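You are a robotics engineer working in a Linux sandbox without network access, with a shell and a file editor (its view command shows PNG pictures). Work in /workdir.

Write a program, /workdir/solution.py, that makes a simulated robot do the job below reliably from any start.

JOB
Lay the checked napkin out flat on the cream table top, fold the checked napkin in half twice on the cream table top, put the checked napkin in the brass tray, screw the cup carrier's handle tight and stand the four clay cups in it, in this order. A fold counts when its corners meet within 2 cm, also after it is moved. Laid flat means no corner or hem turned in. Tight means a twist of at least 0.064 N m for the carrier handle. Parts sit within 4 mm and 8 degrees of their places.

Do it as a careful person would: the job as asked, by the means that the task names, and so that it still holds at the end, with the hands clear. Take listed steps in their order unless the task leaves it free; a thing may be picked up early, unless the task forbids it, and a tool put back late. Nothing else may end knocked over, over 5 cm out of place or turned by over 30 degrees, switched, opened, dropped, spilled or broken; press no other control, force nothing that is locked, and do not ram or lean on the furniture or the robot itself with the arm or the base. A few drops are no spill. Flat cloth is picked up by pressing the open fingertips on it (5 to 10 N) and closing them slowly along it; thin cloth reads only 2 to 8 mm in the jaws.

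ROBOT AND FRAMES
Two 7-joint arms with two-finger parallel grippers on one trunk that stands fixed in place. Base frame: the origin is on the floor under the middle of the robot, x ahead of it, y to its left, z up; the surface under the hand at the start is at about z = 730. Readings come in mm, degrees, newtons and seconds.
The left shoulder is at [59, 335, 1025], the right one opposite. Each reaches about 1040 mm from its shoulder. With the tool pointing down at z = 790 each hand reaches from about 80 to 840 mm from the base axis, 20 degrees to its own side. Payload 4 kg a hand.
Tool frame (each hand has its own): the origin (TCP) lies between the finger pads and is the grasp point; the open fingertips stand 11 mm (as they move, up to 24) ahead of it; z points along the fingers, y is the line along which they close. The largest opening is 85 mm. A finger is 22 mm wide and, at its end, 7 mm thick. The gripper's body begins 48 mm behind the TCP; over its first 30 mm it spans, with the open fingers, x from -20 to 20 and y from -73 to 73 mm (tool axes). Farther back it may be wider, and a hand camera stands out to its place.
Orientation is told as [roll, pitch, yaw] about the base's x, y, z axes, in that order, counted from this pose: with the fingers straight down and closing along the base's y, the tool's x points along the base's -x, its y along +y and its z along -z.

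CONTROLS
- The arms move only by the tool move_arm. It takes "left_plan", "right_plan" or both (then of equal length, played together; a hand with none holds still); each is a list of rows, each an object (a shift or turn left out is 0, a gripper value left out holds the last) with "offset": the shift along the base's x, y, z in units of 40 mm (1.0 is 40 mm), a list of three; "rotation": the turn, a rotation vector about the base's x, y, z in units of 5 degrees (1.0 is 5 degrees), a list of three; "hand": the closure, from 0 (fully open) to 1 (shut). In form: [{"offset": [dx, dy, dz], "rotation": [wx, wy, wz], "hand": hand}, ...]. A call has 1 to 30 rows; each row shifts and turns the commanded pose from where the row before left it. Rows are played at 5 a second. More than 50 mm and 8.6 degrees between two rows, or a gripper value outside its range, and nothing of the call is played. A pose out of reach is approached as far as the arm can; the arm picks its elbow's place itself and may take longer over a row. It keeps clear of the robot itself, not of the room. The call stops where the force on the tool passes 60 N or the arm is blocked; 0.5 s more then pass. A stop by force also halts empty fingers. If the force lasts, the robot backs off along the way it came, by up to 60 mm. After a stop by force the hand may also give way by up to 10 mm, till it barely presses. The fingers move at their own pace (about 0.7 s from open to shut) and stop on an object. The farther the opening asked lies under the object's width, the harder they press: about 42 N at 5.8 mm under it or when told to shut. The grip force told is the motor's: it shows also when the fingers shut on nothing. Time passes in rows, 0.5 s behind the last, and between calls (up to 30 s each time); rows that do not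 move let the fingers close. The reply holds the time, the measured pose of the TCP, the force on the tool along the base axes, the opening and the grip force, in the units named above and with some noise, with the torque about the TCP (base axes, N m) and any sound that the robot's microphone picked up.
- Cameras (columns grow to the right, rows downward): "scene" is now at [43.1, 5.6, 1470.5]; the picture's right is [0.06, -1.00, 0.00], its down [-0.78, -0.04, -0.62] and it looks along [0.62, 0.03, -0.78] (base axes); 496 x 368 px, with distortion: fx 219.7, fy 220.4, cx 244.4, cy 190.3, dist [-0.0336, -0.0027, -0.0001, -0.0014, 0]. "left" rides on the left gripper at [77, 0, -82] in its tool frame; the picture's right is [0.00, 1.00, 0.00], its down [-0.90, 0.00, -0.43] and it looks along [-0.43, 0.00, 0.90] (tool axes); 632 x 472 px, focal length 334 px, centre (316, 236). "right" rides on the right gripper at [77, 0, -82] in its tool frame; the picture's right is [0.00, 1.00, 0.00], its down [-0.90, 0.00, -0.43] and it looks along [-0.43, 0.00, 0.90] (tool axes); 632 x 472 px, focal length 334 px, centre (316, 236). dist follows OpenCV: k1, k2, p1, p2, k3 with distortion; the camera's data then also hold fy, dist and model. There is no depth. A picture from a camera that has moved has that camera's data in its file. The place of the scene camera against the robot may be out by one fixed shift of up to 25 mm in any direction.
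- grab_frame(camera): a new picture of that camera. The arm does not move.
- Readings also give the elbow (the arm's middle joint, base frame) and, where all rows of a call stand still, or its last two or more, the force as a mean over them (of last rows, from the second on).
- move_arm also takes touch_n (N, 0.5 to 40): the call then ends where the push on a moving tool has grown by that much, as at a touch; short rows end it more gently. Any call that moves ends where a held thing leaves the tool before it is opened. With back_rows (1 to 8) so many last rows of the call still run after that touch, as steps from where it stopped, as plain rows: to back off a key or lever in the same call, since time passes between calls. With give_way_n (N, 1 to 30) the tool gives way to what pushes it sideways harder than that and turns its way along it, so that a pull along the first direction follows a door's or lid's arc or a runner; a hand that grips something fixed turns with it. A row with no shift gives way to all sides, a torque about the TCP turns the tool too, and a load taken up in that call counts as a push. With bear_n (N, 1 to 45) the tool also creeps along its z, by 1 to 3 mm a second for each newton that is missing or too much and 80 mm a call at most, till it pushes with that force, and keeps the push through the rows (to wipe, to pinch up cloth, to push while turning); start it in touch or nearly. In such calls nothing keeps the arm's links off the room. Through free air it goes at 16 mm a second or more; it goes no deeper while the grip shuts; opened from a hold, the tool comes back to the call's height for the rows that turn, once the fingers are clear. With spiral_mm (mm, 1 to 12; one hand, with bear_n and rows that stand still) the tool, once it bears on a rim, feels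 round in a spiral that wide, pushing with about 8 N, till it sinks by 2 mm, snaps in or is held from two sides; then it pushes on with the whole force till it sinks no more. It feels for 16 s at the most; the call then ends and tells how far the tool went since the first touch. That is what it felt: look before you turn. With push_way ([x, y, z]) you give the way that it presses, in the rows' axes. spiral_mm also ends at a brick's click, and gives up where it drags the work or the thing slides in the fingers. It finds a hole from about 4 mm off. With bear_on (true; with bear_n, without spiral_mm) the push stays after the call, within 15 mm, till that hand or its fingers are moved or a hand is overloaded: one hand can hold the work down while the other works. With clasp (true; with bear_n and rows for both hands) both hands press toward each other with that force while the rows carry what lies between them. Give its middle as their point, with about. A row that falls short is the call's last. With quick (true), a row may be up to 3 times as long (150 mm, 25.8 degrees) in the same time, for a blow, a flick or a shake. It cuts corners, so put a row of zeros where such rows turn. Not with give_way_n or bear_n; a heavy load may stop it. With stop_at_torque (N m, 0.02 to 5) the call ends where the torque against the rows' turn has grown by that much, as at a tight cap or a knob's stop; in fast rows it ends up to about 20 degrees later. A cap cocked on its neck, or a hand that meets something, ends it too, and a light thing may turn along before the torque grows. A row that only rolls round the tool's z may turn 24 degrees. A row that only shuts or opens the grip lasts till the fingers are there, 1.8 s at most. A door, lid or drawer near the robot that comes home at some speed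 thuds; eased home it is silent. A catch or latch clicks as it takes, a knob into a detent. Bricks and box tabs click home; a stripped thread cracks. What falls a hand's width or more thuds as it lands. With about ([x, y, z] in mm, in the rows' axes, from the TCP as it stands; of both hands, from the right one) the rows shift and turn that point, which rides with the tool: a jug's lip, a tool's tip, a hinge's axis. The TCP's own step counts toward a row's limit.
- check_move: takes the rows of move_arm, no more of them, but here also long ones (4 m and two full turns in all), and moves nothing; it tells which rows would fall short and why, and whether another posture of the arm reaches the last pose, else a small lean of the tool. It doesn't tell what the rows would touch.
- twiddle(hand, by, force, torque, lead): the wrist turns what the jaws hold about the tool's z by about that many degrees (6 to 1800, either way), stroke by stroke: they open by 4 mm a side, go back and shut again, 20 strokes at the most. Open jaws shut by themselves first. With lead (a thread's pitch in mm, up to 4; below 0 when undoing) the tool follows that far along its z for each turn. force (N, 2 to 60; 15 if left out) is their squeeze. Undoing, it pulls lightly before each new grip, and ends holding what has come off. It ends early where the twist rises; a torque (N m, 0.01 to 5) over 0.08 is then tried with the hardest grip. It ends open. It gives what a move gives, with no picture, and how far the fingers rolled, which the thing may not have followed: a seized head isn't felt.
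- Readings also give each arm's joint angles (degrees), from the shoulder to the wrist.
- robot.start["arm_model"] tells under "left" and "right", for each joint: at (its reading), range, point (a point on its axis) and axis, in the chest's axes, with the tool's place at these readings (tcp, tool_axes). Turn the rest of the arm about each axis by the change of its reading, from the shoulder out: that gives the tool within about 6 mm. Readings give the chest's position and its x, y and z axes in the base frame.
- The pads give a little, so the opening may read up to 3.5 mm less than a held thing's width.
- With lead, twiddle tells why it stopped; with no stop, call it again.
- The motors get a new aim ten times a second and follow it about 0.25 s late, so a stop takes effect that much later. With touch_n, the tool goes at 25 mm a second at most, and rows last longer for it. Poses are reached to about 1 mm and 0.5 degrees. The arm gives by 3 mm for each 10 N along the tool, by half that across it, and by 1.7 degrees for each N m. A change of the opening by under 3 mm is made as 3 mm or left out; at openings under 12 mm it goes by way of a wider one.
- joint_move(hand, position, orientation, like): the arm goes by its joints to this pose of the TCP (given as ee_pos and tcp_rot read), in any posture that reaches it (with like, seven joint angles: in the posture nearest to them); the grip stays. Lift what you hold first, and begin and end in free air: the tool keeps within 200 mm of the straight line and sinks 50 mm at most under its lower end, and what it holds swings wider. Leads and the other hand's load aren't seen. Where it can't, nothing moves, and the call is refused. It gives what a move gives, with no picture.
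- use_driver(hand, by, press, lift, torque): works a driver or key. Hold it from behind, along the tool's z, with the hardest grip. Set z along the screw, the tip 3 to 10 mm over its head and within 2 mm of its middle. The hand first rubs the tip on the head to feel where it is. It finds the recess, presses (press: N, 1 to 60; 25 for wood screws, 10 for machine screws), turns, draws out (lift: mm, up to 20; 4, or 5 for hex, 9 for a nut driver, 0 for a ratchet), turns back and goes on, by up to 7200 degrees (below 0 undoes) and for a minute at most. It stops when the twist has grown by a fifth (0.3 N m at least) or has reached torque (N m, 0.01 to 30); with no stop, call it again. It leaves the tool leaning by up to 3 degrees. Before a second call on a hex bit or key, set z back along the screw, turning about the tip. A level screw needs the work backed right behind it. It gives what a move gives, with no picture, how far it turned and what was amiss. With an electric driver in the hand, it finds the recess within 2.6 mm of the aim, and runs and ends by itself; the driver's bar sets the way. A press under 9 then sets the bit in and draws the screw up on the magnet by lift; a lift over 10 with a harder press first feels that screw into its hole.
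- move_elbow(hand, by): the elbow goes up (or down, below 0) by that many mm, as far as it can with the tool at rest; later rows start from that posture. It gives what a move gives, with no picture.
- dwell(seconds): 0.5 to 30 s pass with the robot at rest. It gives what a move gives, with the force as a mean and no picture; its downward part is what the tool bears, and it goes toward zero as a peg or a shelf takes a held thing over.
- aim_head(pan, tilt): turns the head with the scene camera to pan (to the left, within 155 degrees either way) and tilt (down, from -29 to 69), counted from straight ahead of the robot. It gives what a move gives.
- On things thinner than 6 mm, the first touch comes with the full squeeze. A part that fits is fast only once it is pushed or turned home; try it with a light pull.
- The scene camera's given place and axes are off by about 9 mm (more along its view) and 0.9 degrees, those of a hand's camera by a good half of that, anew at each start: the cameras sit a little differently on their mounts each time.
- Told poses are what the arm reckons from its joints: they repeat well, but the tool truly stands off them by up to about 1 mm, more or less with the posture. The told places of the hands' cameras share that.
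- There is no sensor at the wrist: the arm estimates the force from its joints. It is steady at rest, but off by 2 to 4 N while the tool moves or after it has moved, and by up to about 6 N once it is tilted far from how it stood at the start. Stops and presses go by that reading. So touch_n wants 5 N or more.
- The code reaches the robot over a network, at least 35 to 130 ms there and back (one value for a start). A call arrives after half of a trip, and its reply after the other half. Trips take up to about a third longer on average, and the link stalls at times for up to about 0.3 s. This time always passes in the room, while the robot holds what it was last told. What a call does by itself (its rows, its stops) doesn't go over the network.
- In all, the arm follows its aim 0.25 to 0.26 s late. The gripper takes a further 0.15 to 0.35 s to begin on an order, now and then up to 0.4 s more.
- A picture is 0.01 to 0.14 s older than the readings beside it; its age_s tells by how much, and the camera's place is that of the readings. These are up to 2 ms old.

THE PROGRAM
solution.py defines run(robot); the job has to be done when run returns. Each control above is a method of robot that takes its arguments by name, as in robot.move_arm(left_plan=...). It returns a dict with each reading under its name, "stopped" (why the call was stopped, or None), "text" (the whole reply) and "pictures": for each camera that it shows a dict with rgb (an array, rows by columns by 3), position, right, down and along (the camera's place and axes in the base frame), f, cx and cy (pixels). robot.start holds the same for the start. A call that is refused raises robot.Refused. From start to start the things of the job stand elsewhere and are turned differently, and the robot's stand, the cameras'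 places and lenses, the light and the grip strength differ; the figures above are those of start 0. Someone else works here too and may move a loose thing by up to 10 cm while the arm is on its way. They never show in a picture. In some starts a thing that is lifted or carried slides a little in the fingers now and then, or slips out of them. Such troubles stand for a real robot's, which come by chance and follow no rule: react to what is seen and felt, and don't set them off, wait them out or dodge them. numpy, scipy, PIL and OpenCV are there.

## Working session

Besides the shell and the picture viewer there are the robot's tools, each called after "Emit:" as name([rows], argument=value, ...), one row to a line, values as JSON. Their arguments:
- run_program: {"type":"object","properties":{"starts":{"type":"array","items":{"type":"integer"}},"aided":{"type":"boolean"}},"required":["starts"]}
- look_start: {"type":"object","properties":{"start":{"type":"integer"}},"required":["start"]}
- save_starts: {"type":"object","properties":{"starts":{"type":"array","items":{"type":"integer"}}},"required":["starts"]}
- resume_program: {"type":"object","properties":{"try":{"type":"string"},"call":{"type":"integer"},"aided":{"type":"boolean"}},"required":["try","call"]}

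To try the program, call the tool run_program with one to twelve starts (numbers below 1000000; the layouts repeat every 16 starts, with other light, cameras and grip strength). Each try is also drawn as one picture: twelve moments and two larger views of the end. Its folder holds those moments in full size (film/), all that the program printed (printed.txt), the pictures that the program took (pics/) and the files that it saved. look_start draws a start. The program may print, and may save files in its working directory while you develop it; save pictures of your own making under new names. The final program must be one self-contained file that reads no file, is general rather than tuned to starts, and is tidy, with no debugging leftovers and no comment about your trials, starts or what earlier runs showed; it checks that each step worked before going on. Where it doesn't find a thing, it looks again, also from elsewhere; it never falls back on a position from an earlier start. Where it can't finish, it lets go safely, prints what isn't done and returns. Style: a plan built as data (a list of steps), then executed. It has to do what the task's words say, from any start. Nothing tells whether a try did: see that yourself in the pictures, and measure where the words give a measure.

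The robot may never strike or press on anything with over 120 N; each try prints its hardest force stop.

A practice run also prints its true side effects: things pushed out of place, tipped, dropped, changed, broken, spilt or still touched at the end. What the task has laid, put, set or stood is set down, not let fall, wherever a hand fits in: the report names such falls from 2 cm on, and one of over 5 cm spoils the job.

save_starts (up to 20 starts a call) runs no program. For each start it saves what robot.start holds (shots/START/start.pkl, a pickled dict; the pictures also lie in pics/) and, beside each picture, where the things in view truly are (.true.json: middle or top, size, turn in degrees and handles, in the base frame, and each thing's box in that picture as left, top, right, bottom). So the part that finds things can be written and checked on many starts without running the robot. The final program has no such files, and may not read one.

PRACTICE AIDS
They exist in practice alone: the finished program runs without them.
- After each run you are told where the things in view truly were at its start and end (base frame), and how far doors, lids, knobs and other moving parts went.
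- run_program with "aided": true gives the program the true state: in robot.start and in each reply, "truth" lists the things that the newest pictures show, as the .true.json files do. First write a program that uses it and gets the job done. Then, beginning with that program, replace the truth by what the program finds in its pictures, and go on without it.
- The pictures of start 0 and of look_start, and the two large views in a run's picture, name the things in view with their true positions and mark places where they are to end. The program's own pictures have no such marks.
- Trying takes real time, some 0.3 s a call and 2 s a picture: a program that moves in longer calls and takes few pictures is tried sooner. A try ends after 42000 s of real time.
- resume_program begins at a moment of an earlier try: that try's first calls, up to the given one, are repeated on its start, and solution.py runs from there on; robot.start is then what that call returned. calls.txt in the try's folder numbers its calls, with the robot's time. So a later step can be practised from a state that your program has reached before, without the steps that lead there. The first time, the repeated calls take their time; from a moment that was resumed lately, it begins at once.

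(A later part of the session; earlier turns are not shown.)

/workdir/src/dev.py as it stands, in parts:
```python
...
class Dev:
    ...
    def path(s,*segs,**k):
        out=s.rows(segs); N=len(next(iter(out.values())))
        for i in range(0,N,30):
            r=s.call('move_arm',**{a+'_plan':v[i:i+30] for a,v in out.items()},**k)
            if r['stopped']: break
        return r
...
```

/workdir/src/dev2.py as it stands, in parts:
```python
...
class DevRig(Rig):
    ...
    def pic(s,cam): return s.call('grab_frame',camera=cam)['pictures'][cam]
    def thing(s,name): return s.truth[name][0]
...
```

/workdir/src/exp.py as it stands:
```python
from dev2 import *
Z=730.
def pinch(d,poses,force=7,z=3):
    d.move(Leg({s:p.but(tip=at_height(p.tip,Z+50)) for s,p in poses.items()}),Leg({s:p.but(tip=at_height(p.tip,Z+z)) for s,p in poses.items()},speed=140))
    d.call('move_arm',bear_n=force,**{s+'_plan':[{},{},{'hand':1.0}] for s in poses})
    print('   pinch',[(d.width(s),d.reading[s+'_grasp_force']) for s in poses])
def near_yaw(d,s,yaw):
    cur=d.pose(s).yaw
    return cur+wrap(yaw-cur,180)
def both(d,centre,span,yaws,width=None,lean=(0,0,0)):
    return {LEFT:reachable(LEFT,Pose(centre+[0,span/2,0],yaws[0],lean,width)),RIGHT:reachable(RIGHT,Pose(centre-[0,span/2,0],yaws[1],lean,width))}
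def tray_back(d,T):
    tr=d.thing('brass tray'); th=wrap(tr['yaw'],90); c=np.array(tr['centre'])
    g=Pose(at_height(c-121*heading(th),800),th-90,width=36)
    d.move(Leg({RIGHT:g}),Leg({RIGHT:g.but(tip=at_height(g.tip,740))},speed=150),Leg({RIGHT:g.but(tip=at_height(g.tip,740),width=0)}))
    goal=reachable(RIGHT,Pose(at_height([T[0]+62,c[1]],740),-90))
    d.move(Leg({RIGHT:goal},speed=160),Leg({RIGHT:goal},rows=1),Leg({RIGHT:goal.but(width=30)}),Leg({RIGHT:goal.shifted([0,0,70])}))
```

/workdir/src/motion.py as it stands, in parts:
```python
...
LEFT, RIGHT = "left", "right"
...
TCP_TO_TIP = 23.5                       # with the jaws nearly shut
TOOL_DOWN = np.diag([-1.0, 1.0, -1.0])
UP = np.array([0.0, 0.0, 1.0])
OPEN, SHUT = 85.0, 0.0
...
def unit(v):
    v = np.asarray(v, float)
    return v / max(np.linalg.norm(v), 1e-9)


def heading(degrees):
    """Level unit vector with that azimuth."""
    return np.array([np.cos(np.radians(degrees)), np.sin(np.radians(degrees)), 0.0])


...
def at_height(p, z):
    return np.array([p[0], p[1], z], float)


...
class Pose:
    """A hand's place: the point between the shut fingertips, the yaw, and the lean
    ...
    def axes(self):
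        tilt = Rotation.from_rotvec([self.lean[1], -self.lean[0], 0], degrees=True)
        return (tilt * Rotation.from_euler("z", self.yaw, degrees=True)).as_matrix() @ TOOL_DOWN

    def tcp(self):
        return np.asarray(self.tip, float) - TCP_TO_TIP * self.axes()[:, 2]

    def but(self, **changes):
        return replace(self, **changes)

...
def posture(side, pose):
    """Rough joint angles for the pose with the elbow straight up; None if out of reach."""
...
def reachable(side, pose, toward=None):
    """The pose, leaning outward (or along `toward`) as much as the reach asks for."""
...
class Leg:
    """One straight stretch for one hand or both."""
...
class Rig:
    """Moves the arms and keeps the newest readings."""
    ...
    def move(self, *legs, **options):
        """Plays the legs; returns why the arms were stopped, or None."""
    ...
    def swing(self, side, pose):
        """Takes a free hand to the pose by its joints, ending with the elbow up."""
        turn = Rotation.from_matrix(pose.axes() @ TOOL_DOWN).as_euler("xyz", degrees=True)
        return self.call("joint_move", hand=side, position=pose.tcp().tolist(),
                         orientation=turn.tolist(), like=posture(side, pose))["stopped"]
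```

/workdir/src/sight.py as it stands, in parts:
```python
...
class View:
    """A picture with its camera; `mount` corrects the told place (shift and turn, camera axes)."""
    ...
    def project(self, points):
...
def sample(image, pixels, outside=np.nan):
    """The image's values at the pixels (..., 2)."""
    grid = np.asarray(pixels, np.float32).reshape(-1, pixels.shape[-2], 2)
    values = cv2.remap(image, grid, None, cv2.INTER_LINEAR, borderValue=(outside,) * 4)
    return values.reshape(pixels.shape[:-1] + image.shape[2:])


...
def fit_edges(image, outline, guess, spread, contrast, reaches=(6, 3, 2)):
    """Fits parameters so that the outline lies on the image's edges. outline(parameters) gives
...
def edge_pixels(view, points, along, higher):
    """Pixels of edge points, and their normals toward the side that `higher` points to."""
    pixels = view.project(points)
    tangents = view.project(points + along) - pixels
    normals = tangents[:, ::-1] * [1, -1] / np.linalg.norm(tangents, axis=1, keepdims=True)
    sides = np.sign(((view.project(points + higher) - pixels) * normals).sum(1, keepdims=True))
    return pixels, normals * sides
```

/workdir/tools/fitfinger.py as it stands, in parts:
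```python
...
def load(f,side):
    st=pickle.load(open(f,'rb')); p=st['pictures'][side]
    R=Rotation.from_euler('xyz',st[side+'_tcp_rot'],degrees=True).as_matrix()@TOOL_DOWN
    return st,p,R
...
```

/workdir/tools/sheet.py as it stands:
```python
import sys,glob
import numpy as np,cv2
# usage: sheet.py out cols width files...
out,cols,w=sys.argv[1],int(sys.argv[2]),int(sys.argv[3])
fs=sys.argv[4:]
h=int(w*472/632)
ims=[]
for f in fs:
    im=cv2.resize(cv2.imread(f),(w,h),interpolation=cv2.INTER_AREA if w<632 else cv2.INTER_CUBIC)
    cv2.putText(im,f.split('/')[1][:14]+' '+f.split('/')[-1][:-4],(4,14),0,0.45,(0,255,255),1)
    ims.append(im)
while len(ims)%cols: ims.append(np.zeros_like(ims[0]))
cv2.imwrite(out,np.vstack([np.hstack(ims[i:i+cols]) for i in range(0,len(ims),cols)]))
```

View /workdir/viz/a.png

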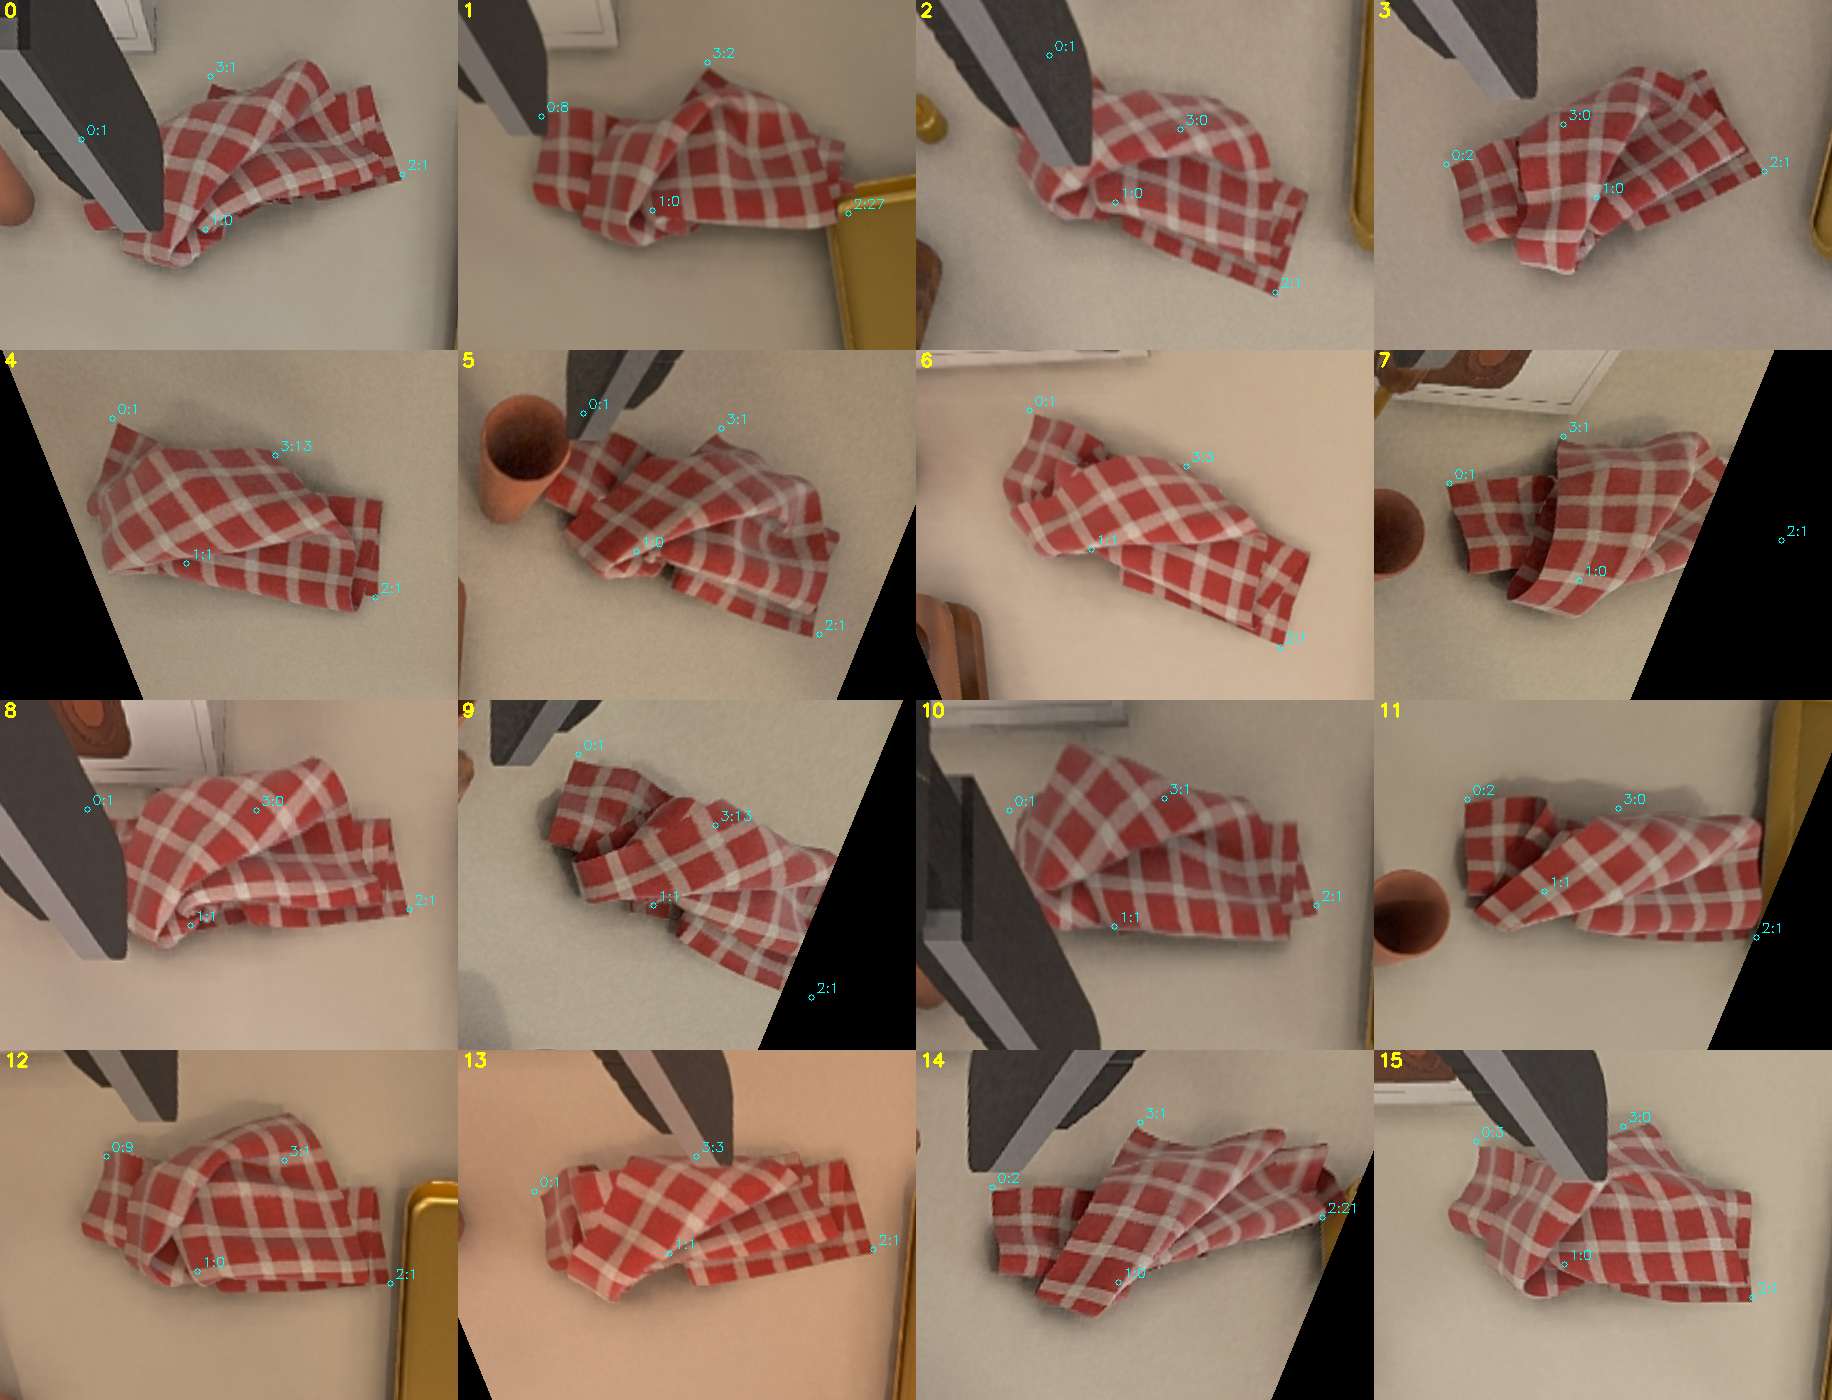

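```bash
cd /workdir
cat >> src/sight.py <<'E'


def open_finger_edges():
    """Points on the edges of the fully opened fingers (tool axes), with the edges' directions
    and the directions toward their brighter sides."""
    edges = [((10.9, 43.8, -22), (10.9, 43.8, 5), (0, 1, 0), 12),
             ((10.9, 49.1, -22), (10.9, 49.1, 2), (0, -1, 0), 12),
             ((10.9, 44.8, -25.8), (10.9, 48.1, -25.8), (0, 0, 1), 6),
             ((-10.85, 42.5, -16), (-10.85, 42.5, 6), (-1, 0, 0), 12),
             ((6, 42.5, 11.45), (-6, 42.5, 11.45), (0, 0, 1), 8),
             ((8, 42.5, -25.7), (-8, 42.5, -25.7), (0, 0, 1), 8)]
    rows = [np.array([point, unit(np.subtract(end, start)), brighter]) * [1, finger, 1]
            for finger in (1, -1) for start, end, brighter, count in edges
            for point in np.linspace(start, end, count)]
    return np.array(rows).transpose(1, 0, 2)


def brightness(view):
    return np.log(cv2.GaussianBlur(view.rgb.mean(2), (0, 0), 0.8) + 8)


def find_mount(picture, pose):
    """How a hand camera truly sits, from where it sees its open fingers; None if unsure."""
    points, along, brighter = open_finger_edges() @ pose.axes().T
    points += pose.tcp()
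    view = View(picture)
    image = brightness(view)
    normals = 3 * edge_pixels(view, points, along, brighter)[1]
    shifts = np.mgrid[-14:15, -14:15, -24:25:2].reshape(3, -1).T
    pixels = view.project(points - (shifts @ view.axes.T)[:, None])
    rises = np.nan_to_num(sample(image, pixels + normals) - sample(image, pixels - normals))
    guess = np.r_[shifts[np.clip(rises, -0.25, 0.25).sum(1).argmax()], 0, 0, 0]
    mount, share = fit_edges(image, lambda m: edge_pixels(View(picture, m), points, along, brighter),
                             guess, np.array([3, 3, 6, 0.4, 0.4, 0.4]), 0.15, (5, 3, 2))
    return mount if share > 0.75 else None
E
cat >> src/motion.py <<'E'


def looking(side, target, height, yaw=180.0):
    """The pose with the camera that high over the target and the fingers out of the way."""
    for tilt in range(13, 45, 3):
        pose = Pose(np.zeros(3), yaw, -tilt * heading(yaw), OPEN)
        sight = pose.axes() @ [-np.sin(np.radians(13)), 0, np.cos(np.radians(13))]
        pose = pose.but(tip=np.asarray(target) - height * sight - pose.axes() @ CAMERA)
        if posture(side, pose):
            return pose
    return reachable(side, pose)
E
sed -i 's/^TOOL_DOWN = /CAMERA = np.array([77.0, 0.0, -105.5])  # from the fingertips, tool axes\nTOOL_DOWN = /' src/motion.py
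cat > solution.py <<'E'
import sys; sys.path.insert(0,'/workdir/src')
from exp import *
from sight import *
def run(robot):
    d=DevRig(robot); T=np.array(d.thing('cream table top')['top'])
    M={s:find_mount(robot.start['pictures'][s],d.pose(s)) for s in(LEFT,RIGHT)}
    pickle.dump((M,d.truth),open('mounts.pkl','wb'))
    def shot(s): d.pic(s)
    d.swing(LEFT,looking(LEFT,np.array([520,200,730]),450)); shot(LEFT)
    d.swing(RIGHT,looking(RIGHT,np.array([470,-280,730]),470)); shot(RIGHT)
    d.move(Leg({LEFT:looking(LEFT,T+[-100,290,0],470),RIGHT:looking(RIGHT,T+[-70,-200,0],470)})); shot(LEFT); shot(RIGHT)
    c=np.array(d.thing('cup carrier')['centre']); h=np.array(d.thing('carrier handle')['centre'])
    d.move(Leg({LEFT:looking(LEFT,at_height(c,760),270),RIGHT:looking(RIGHT,T+[-40,-100,0],330)})); shot(LEFT); shot(RIGHT)
    d.move(Leg({LEFT:reachable(LEFT,Pose(at_height(h,900),180))})); shot(LEFT)
    if min(M[LEFT] is None,M[RIGHT] is None): print('no mount')
E
```

```text
(no output)
```

Emit:
run_program(starts=[96,97,98,99,100,101,102,103], aided=true)

```text
start 96: the program ran to its end; ended at 25 s after 12 calls; force stops 0; side effects: none; picture: runs/025_start96/film.png
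truly, at the start (base frame, mm): checked napkin middle [735.0, -15.0, 744.0], its own corners [[762.0, 96.0, 731.0], [695.0, 3.0, 730.0], [736.0, -142.0, 731.0], [808.0, 0.0, 731.0]], 18% lying open; cream table top top [720.0, 10.0, 730.0], turned -90.0 degrees; tea tray top [664.0, -310.0, 734.0], turned -96.0 degrees; cup carrier middle [507.0, 379.0, 753.0], turned -86.0 degrees; clay tea cup middle [649.0, 368.0, 762.0], turned -130.0 degrees; clay tea cup middle [615.0, 230.0, 762.0], turned 62.0 degrees; clay tea cup middle [718.0, 151.0, 762.0], turned 53.0 degrees; clay tea cup middle [741.0, 395.0, 762.0], turned -174.0 degrees; carrier handle middle [739.0, 288.0, 793.0], turned -99.0 degrees; brass tray middle [664.0, -310.0, 741.0], turned -96.0 degrees
truly, at the end (base frame, mm): checked napkin middle [735.0, -15.0, 744.0], its own corners [[762.0, 96.0, 731.0], [695.0, 3.0, 730.0], [736.0, -142.0, 731.0], [808.0, 0.0, 731.0]], 18% lying open; cream table top top [720.0, 10.0, 730.0], turned -90.0 degrees; tea tray top [664.0, -310.0, 734.0], turned -96.0 degrees; cup carrier middle [507.0, 379.0, 753.0], turned -86.0 degrees; clay tea cup middle [649.0, 368.0, 762.0], turned -130.0 degrees; clay tea cup middle [615.0, 230.0, 762.0], turned 62.0 degrees; clay tea cup middle [718.0, 151.0, 762.0], turned 53.0 degrees; clay tea cup middle [741.0, 395.0, 762.0], turned -174.0 degrees; carrier handle middle [739.0, 288.0, 793.0], turned -99.0 degrees; carrier leaflet middle [921.0, 254.0, 863.0], turned -89.0 degrees; brass tray middle [664.0, -310.0, 741.0], turned -96.0 degrees

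start 97: the program ran to its end; ended at 23 s after 12 calls; force stops 0; side effects: none; picture: runs/025_start97/film.png
truly, at the start (base frame, mm): checked napkin middle [676.0, -50.0, 746.0], its own corners [[720.0, 57.0, 738.0], [650.0, -24.0, 730.0], [648.0, -169.0, 757.0], [760.0, -65.0, 732.0]], 19% lying open; cream table top top [670.0, 10.0, 730.0], turned -90.0 degrees; tea tray top [555.0, -289.0, 734.0], turned -81.0 degrees; cup carrier middle [465.0, 384.0, 753.0], turned 96.0 degrees; clay tea cup middle [615.0, 265.0, 762.0], turned -154.0 degrees; clay tea cup middle [611.0, 405.0, 762.0], turned 141.0 degrees; clay tea cup middle [710.0, 442.0, 762.0], turned -91.0 degrees; clay tea cup middle [716.0, 275.0, 762.0], turned -89.0 degrees; carrier handle middle [675.0, 160.0, 793.0], turned -57.0 degrees; brass tray middle [555.0, -289.0, 741.0], turned -81.0 degrees; carrier leaflet middle [864.0, 215.0, 863.0], turned -88.0 degrees
truly, at the end (base frame, mm): checked napkin middle [676.0, -50.0, 746.0], its own corners [[720.0, 57.0, 738.0], [650.0, -24.0, 730.0], [648.0, -169.0, 757.0], [760.0, -65.0, 732.0]], 19% lying open; cream table top top [670.0, 10.0, 730.0], turned -90.0 degrees; tea tray top [555.0, -289.0, 734.0], turned -81.0 degrees; cup carrier middle [465.0, 384.0, 753.0], turned 96.0 degrees; clay tea cup middle [615.0, 265.0, 762.0], turned -154.0 degrees; clay tea cup middle [611.0, 405.0, 762.0], turned 141.0 degrees; clay tea cup middle [710.0, 442.0, 762.0], turned -91.0 degrees; clay tea cup middle [716.0, 275.0, 762.0], turned -89.0 degrees; carrier handle middle [675.0, 160.0, 793.0], turned -57.0 degrees; carrier leaflet middle [864.0, 215.0, 863.0], turned -88.0 degrees; brass tray middle [555.0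, -289.0, 741.0], turned -81.0 degrees

start 98: the program ran to its end; ended at 23 s after 12 calls; force stops 0; side effects: none; picture: runs/025_start98/film.png
truly, at the start (base frame, mm): checked napkin middle [586.0, 86.0, 746.0], its own corners [[675.0, 157.0, 731.0], [566.0, 108.0, 730.0], [499.0, -10.0, 731.0], [620.0, 60.0, 730.0]], 18% lying open; cream table top top [670.0, 110.0, 730.0], turned -90.0 degrees; tea tray top [645.0, -193.0, 734.0], turned -94.0 degrees; cup carrier middle [478.0, 336.0, 753.0], turned 74.0 degrees; clay tea cup middle [631.0, 526.0, 762.0], turned -108.0 degrees; clay tea cup middle [509.0, 520.0, 762.0], turned -166.0 degrees; clay tea cup middle [718.0, 511.0, 762.0], turned 89.0 degrees; clay tea cup middle [684.0, 367.0, 762.0], turned -141.0 degrees; carrier handle middle [626.0, 251.0, 793.0], turned -118.0 degrees; brass tray middle [645.0, -193.0, 741.0], turned -94.0 degrees; carrier leaflet middle [866.0, 360.0, 863.0], turned -89.0 degrees
truly, at the end (base frame, mm): checked napkin middle [586.0, 86.0, 746.0], its own corners [[675.0, 157.0, 731.0], [566.0, 108.0, 730.0], [499.0, -10.0, 731.0], [620.0, 60.0, 730.0]], 18% lying open; cream table top top [670.0, 110.0, 730.0], turned -90.0 degrees; tea tray top [645.0, -193.0, 734.0], turned -94.0 degrees; cup carrier middle [478.0, 336.0, 753.0], turned 74.0 degrees; clay tea cup middle [631.0, 526.0, 762.0], turned -108.0 degrees; clay tea cup middle [509.0, 520.0, 762.0], turned -166.0 degrees; clay tea cup middle [718.0, 511.0, 762.0], turned 89.0 degrees; clay tea cup middle [684.0, 367.0, 762.0], turned -141.0 degrees; carrier handle middle [626.0, 251.0, 793.0], turned -118.0 degrees; carrier leaflet middle [866.0, 360.0, 863.0],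 turned -89.0 degrees; brass tray middle [645.0, -193.0, 741.0], turned -94.0 degrees
truly, parts that move: microwave door turns from 0 (shut) to 100 (open) degrees: 0 at the start, 0 to 0 on the way, 0 at the end

start 99: the program ran to its end; ended at 24 s after 12 calls; force stops 0; side effects: none; picture: runs/025_start99/film.png
truly, at the start (base frame, mm): checked napkin middle [605.0, -3.0, 746.0], its own corners [[613.0, 113.0, 732.0], [589.0, 2.0, 730.0], [608.0, -122.0, 731.0], [643.0, 27.0, 730.0]], 17% lying open; cream table top top [670.0, 10.0, 730.0], turned -90.0 degrees; tea tray top [634.0, -299.0, 734.0], turned -104.0 degrees; cup carrier middle [458.0, 289.0, 753.0], turned -83.0 degrees; clay tea cup middle [569.0, 437.0, 762.0], turned 108.0 degrees; clay tea cup middle [604.0, 310.0, 762.0], turned 124.0 degrees; clay tea cup middle [685.0, 416.0, 762.0], turned -91.0 degrees; clay tea cup middle [702.0, 338.0, 762.0], turned -90.0 degrees; carrier handle middle [686.0, 210.0, 793.0], turned -114.0 degrees; brass tray middle [634.0, -299.0, 741.0], turned -104.0 degrees; carrier leaflet middle [862.0, 238.0, 863.0], turned -93.0 degrees
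truly, at the end (base frame, mm): checked napkin middle [605.0, -3.0, 746.0], its own corners [[613.0, 113.0, 732.0], [589.0, 2.0, 730.0], [608.0, -122.0, 731.0], [643.0, 27.0, 730.0]], 17% lying open; cream table top top [670.0, 10.0, 730.0], turned -90.0 degrees; tea tray top [634.0, -299.0, 734.0], turned -104.0 degrees; cup carrier middle [458.0, 289.0, 753.0], turned -83.0 degrees; clay tea cup middle [569.0, 437.0, 762.0], turned 108.0 degrees; clay tea cup middle [604.0, 310.0, 762.0], turned 124.0 degrees; clay tea cup middle [685.0, 416.0, 762.0], turned -91.0 degrees; clay tea cup middle [702.0, 338.0, 762.0], turned -90.0 degrees; carrier handle middle [686.0, 210.0, 793.0], turned -114.0 degrees; carrier leaflet middle [862.0, 238.0, 863.0], turned -93.0 degrees; brass tray middle [634.0, -299.0, 741.0], turned -104.0 degrees

start 100: the program ran to its end; ended at 23 s after 12 calls; force stops 0; side effects: none; picture: runs/025_start100/film.png
truly, at the start (base frame, mm): checked napkin middle [550.0, -5.0, 747.0], its own corners [[629.0, 82.0, 731.0], [522.0, 27.0, 731.0], [497.0, -113.0, 731.0], [602.0, -39.0, 743.0]], 17% lying open; cream table top top [620.0, 10.0, 730.0], turned -90.0 degrees; tea tray top [518.0, -329.0, 734.0], turned -90.0 degrees; cup carrier middle [406.0, 249.0, 753.0], turned -96.0 degrees; clay tea cup middle [560.0, 427.0, 762.0], turned -86.0 degrees; clay tea cup middle [587.0, 197.0, 762.0], turned 124.0 degrees; clay tea cup middle [575.0, 323.0, 762.0], turned -77.0 degrees; clay tea cup middle [669.0, 392.0, 762.0], turned 106.0 degrees; carrier handle middle [683.0, 272.0, 793.0], turned -74.0 degrees; brass tray middle [518.0, -329.0, 741.0], turned -90.0 degrees; carrier leaflet middle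 [819.0, 250.0, 863.0], turned -90.0 degrees
truly, at the end (base frame, mm): checked napkin middle [550.0, -5.0, 747.0], its own corners [[629.0, 82.0, 731.0], [522.0, 27.0, 731.0], [497.0, -113.0, 731.0], [602.0, -39.0, 743.0]], 17% lying open; cream table top top [620.0, 10.0, 730.0], turned -90.0 degrees; tea tray top [518.0, -329.0, 734.0], turned -90.0 degrees; cup carrier middle [406.0, 249.0, 753.0], turned -96.0 degrees; clay tea cup middle [560.0, 427.0, 762.0], turned -86.0 degrees; clay tea cup middle [587.0, 197.0, 762.0], turned 124.0 degrees; clay tea cup middle [575.0, 323.0, 762.0], turned -77.0 degrees; clay tea cup middle [669.0, 392.0, 762.0], turned 106.0 degrees; carrier handle middle [683.0, 272.0, 793.0], turned -74.0 degrees; carrier leaflet middle [819.0, 250.0, 863.0], turned -90.0 degrees; brass tray middle [518.0, -329.0, 741.0], turned -90.0 degrees

start 101: the program ran to its end; ended at 22 s after 12 calls; force stops 0; side effects: none; picture: runs/025_start101/film.png
truly, at the start (base frame, mm): checked napkin middle [591.0, 26.0, 743.0], its own corners [[674.0, 103.0, 731.0], [572.0, 64.0, 730.0], [510.0, -72.0, 731.0], [663.0, 1.0, 731.0]], 19% lying open; cream table top top [670.0, 10.0, 730.0], turned -90.0 degrees; tea tray top [553.0, -305.0, 734.0], turned -97.0 degrees; cup carrier middle [472.0, 278.0, 753.0], turned -4.0 degrees; clay tea cup middle [576.0, 436.0, 762.0], turned -90.0 degrees; clay tea cup middle [611.0, 355.0, 762.0], turned -97.0 degrees; clay tea cup middle [716.0, 370.0, 762.0], turned 75.0 degrees; clay tea cup middle [613.0, 161.0, 762.0], turned 115.0 degrees; carrier handle middle [733.0, 250.0, 793.0], turned -86.0 degrees; brass tray middle [553.0, -305.0, 741.0], turned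 -97.0 degrees; carrier leaflet middle [872.0, 225.0, 863.0], turned -90.0 degrees
truly, at the end (base frame, mm): checked napkin middle [591.0, 26.0, 743.0], its own corners [[674.0, 103.0, 731.0], [572.0, 64.0, 730.0], [510.0, -72.0, 731.0], [663.0, 1.0, 731.0]], 19% lying open; cream table top top [670.0, 10.0, 730.0], turned -90.0 degrees; tea tray top [553.0, -305.0, 734.0], turned -97.0 degrees; cup carrier middle [472.0, 278.0, 753.0], turned -4.0 degrees; clay tea cup middle [576.0, 436.0, 762.0], turned -90.0 degrees; clay tea cup middle [611.0, 355.0, 762.0], turned -97.0 degrees; clay tea cup middle [716.0, 370.0, 762.0], turned 75.0 degrees; clay tea cup middle [613.0, 161.0, 762.0], turned 115.0 degrees; carrier handle middle [733.0, 250.0, 793.0], turned -86.0 degrees; carrier leaflet middle [872.0, 225.0, 863.0], turned -90.0 degrees; brass tray middle [553.0, -305.0, 741.0], turned -97.0 degrees

start 102: the program ran to its end; ended at 26 s after 12 calls; force stops 0; side effects: none; picture: runs/025_start102/film.png
truly, at the start (base frame, mm): checked napkin middle [600.0, 60.0, 744.0], its own corners [[685.0, 146.0, 731.0], [582.0, 100.0, 731.0], [510.0, -40.0, 731.0], [644.0, 30.0, 733.0]], 17% lying open; cream table top top [620.0, 60.0, 730.0], turned -90.0 degrees; tea tray top [544.0, -261.0, 734.0], turned -93.0 degrees; cup carrier middle [456.0, 259.0, 753.0], turned -174.0 degrees; clay tea cup middle [533.0, 439.0, 762.0], turned -114.0 degrees; clay tea cup middle [642.0, 255.0, 762.0], turned -108.0 degrees; clay tea cup middle [371.0, 427.0, 762.0], turned 178.0 degrees; clay tea cup middle [659.0, 364.0, 762.0], turned -91.0 degrees; carrier handle middle [588.0, 349.0, 793.0], turned -87.0 degrees; brass tray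 middle [544.0, -261.0, 741.0], turned -93.0 degrees; carrier leaflet middle [812.0, 274.0, 863.0], turned -87.0 degrees
truly, at the end (base frame, mm): checked napkin middle [600.0, 60.0, 744.0], its own corners [[685.0, 146.0, 731.0], [582.0, 100.0, 731.0], [510.0, -40.0, 731.0], [644.0, 30.0, 733.0]], 17% lying open; cream table top top [620.0, 60.0, 730.0], turned -90.0 degrees; tea tray top [544.0, -261.0, 734.0], turned -93.0 degrees; cup carrier middle [456.0, 259.0, 753.0], turned -174.0 degrees; clay tea cup middle [533.0, 439.0, 762.0], turned -114.0 degrees; clay tea cup middle [642.0, 255.0, 762.0], turned -108.0 degrees; clay tea cup middle [371.0, 427.0, 762.0], turned 178.0 degrees; clay tea cup middle [659.0, 364.0, 762.0], turned -91.0 degrees; carrier handle middle [588.0, 349.0, 793.0], turned -87.0 degrees; carrier leaflet middle [812.0, 274.0, 863.0], turned -87.0 degrees; brass tray middle [544.0, -261.0, 741.0], turned -93.0 degrees
truly, parts that move: microwave door turns from 0 (shut) to 100 (open) degrees: 0 at the start, 0 to 0 on the way, 0 at the end

start 103: the program ran to its end; ended at 23 s after 12 calls; force stops 0; side effects: none; picture: runs/025_start103/film.png
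truly, at the start (base frame, mm): checked napkin middle [562.0, 74.0, 745.0], its own corners [[593.0, 188.0, 731.0], [521.0, 92.0, 730.0], [551.0, -58.0, 731.0], [628.0, 104.0, 731.0]], 20% lying open; cream table top top [570.0, 60.0, 730.0], turned -90.0 degrees; tea tray top [485.0, -260.0, 734.0], turned -94.0 degrees; cup carrier middle [359.0, 347.0, 753.0], turned -115.0 degrees; clay tea cup middle [578.0, 462.0, 762.0], turned 7.0 degrees; clay tea cup middle [513.0, 384.0, 762.0], turned -90.0 degrees; clay tea cup middle [532.0, 265.0, 762.0], turned -126.0 degrees; clay tea cup middle [452.0, 502.0, 762.0], turned 1.0 degrees; carrier handle middle [610.0, 270.0, 793.0], turned -100.0 degrees; carrier leaflet middle [758.0, 295.0, 863.0], turned -95.0 degrees; brass tray middle [485.0, -260.0, 741.0], turned -94.0 degrees
truly, at the end (base frame, mm): checked napkin middle [562.0, 74.0, 745.0], its own corners [[593.0, 188.0, 731.0], [521.0, 92.0, 730.0], [551.0, -58.0, 731.0], [628.0, 104.0, 731.0]], 20% lying open; cream table top top [570.0, 60.0, 730.0], turned -90.0 degrees; tea tray top [485.0, -260.0, 734.0], turned -94.0 degrees; cup carrier middle [359.0, 347.0, 753.0], turned -115.0 degrees; clay tea cup middle [578.0, 462.0, 762.0], turned 7.0 degrees; clay tea cup middle [513.0, 384.0, 762.0], turned -90.0 degrees; clay tea cup middle [532.0, 265.0, 762.0], turned -126.0 degrees; clay tea cup middle [452.0, 502.0, 762.0], turned 1.0 degrees; carrier handle middle [610.0, 270.0, 793.0], turned -100.0 degrees; carrier leaflet middle [758.0, 295.0, 863.0], turned -95.0 degrees; brass tray middle [485.0, -260.0, 741.0], turned -94.0 degrees
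truly, parts that move: microwave door turns from 0 (shut) to 100 (open) degrees: 0 at the start, 0 to 0 on the way, 0 at the end
```

```bash
cd /workdir; ls runs/025_start98/shots; python3 tools/sheet.py viz/a.png 4 474 $(ls runs/025_start98/pics/*.png | tail -7) runs/025_start98/pics/000_scene.png $(ls runs/025_start103/pics/*.png | tail -7)
```

```text
002_left.pkl
004_right.pkl
006_left.pkl
007_right.pkl
009_left.pkl
010_right.pkl
012_left.pkl
```

View /workdir/viz/a.png

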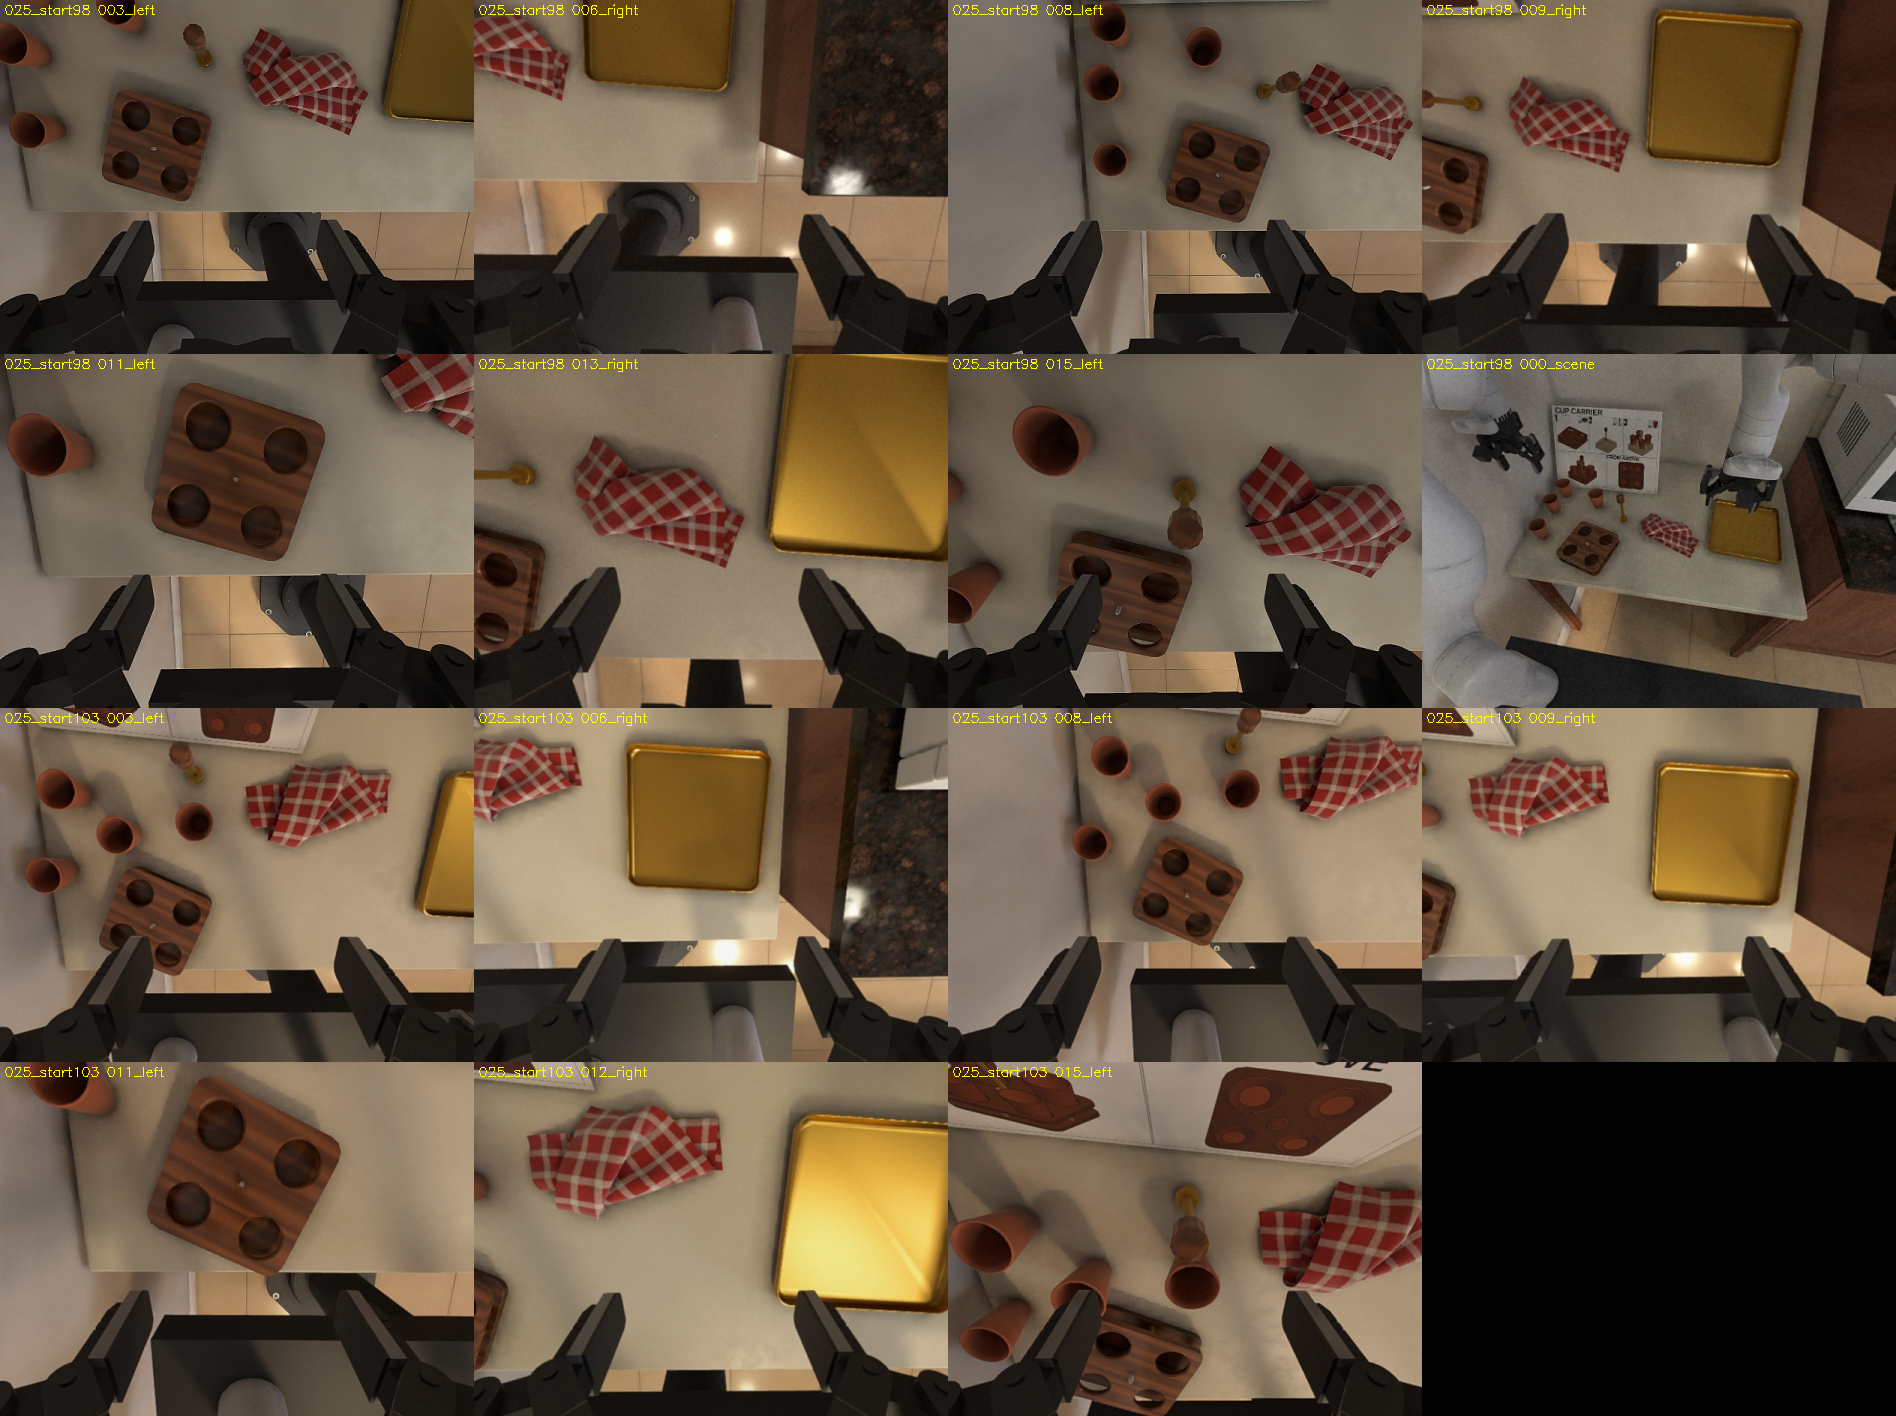

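```bash
cd /workdir; cat > tools/data.py <<'E'
import sys,pickle,glob,os; sys.path.insert(0,'/workdir/src')
from sight import *
def shot(run,n):
    f=glob.glob(f'/workdir/runs/{run}/shots/{n:03d}_*.pkl')[0]; d=pickle.load(open(f,'rb'))
    if os.path.exists(f'/workdir/runs/{run}/mounts.pkl'): M,T=pickle.load(open(f'/workdir/runs/{run}/mounts.pkl','rb')); m=M[d['cam']]
    else: m=pickle.load(open('/workdir/viz/mounts.pkl','rb'))[(run.split('start')[1],d['cam'])]; T={}
    T=dict(T); by={}
    for t in d['truth'] or []: by.setdefault(t['name'],[]).append(t)
    for k,v in by.items():
        if len(v)>=len(T.get(k,[])): T[k]=v
    class R: start=d['reading']
    return d,m,T,Rig(R)
def ring(c,r,z,n=40): return at_height(c,z)+r*np.array([heading(a) for a in np.arange(n)*360/n])
def crop(v,pts,c,half,k=3):
    u=v.project(c); im=cv2.warpAffine((255*(v.rgb/255)**.7).astype('u1')[...,::-1].copy(),np.array([[k,0,k*(half-u[0])],[0,k,k*(half-u[1])]]),(int(2*half*k),)*2,flags=cv2.INTER_CUBIC)
    for p in v.project(pts): cv2.circle(im,tuple(int(round(q)) for q in k*(p-u+half)),1,(0,255,0),-1)
    return im
E
python3 - <<'E'
import sys; sys.path.insert(0,'tools')
from data import *
rows=[]
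for run in('025_start98','025_start103'):
    d,m,T,rig=shot(run,9); v=View(d['pic'],m); c=T['cup carrier'][0]; C=np.array(c['centre'])
    pts=[ring(C+63.6*heading(c['yaw']+45+90*k),25,763) for k in range(4)]+[np.linspace(C+113.1*heading(c['yaw']+45+90*k),C+113.1*heading(c['yaw']+135+90*k),20)+[0,0,10] for k in range(4)]+[[at_height(C,776)]]
    a=crop(v,np.vstack(pts),C,140,2)
    d,m,T,rig=shot(run,12); v=View(d['pic'],m); h=T['carrier handle'][0]['centre']
    b=crop(v,np.vstack([ring(h,12,730),ring(h,12,740),ring(h,13.5,830),ring(h,13.5,850)]),at_height(h,810),80,3.5)
    cup=max([t['centre'] for t in T['clay tea cup']],key=lambda p:-np.linalg.norm(v.project(p)-[316,150]))
    e=crop(v,np.vstack([ring(cup,28.5,794),ring(cup,25.5,794),ring(cup,19,730)]),cup,70,4)
    rows.append(np.hstack([a,b,e]))
cv2.imwrite('viz/a.png',np.vstack(rows))
E
```

```text
(no output)
```

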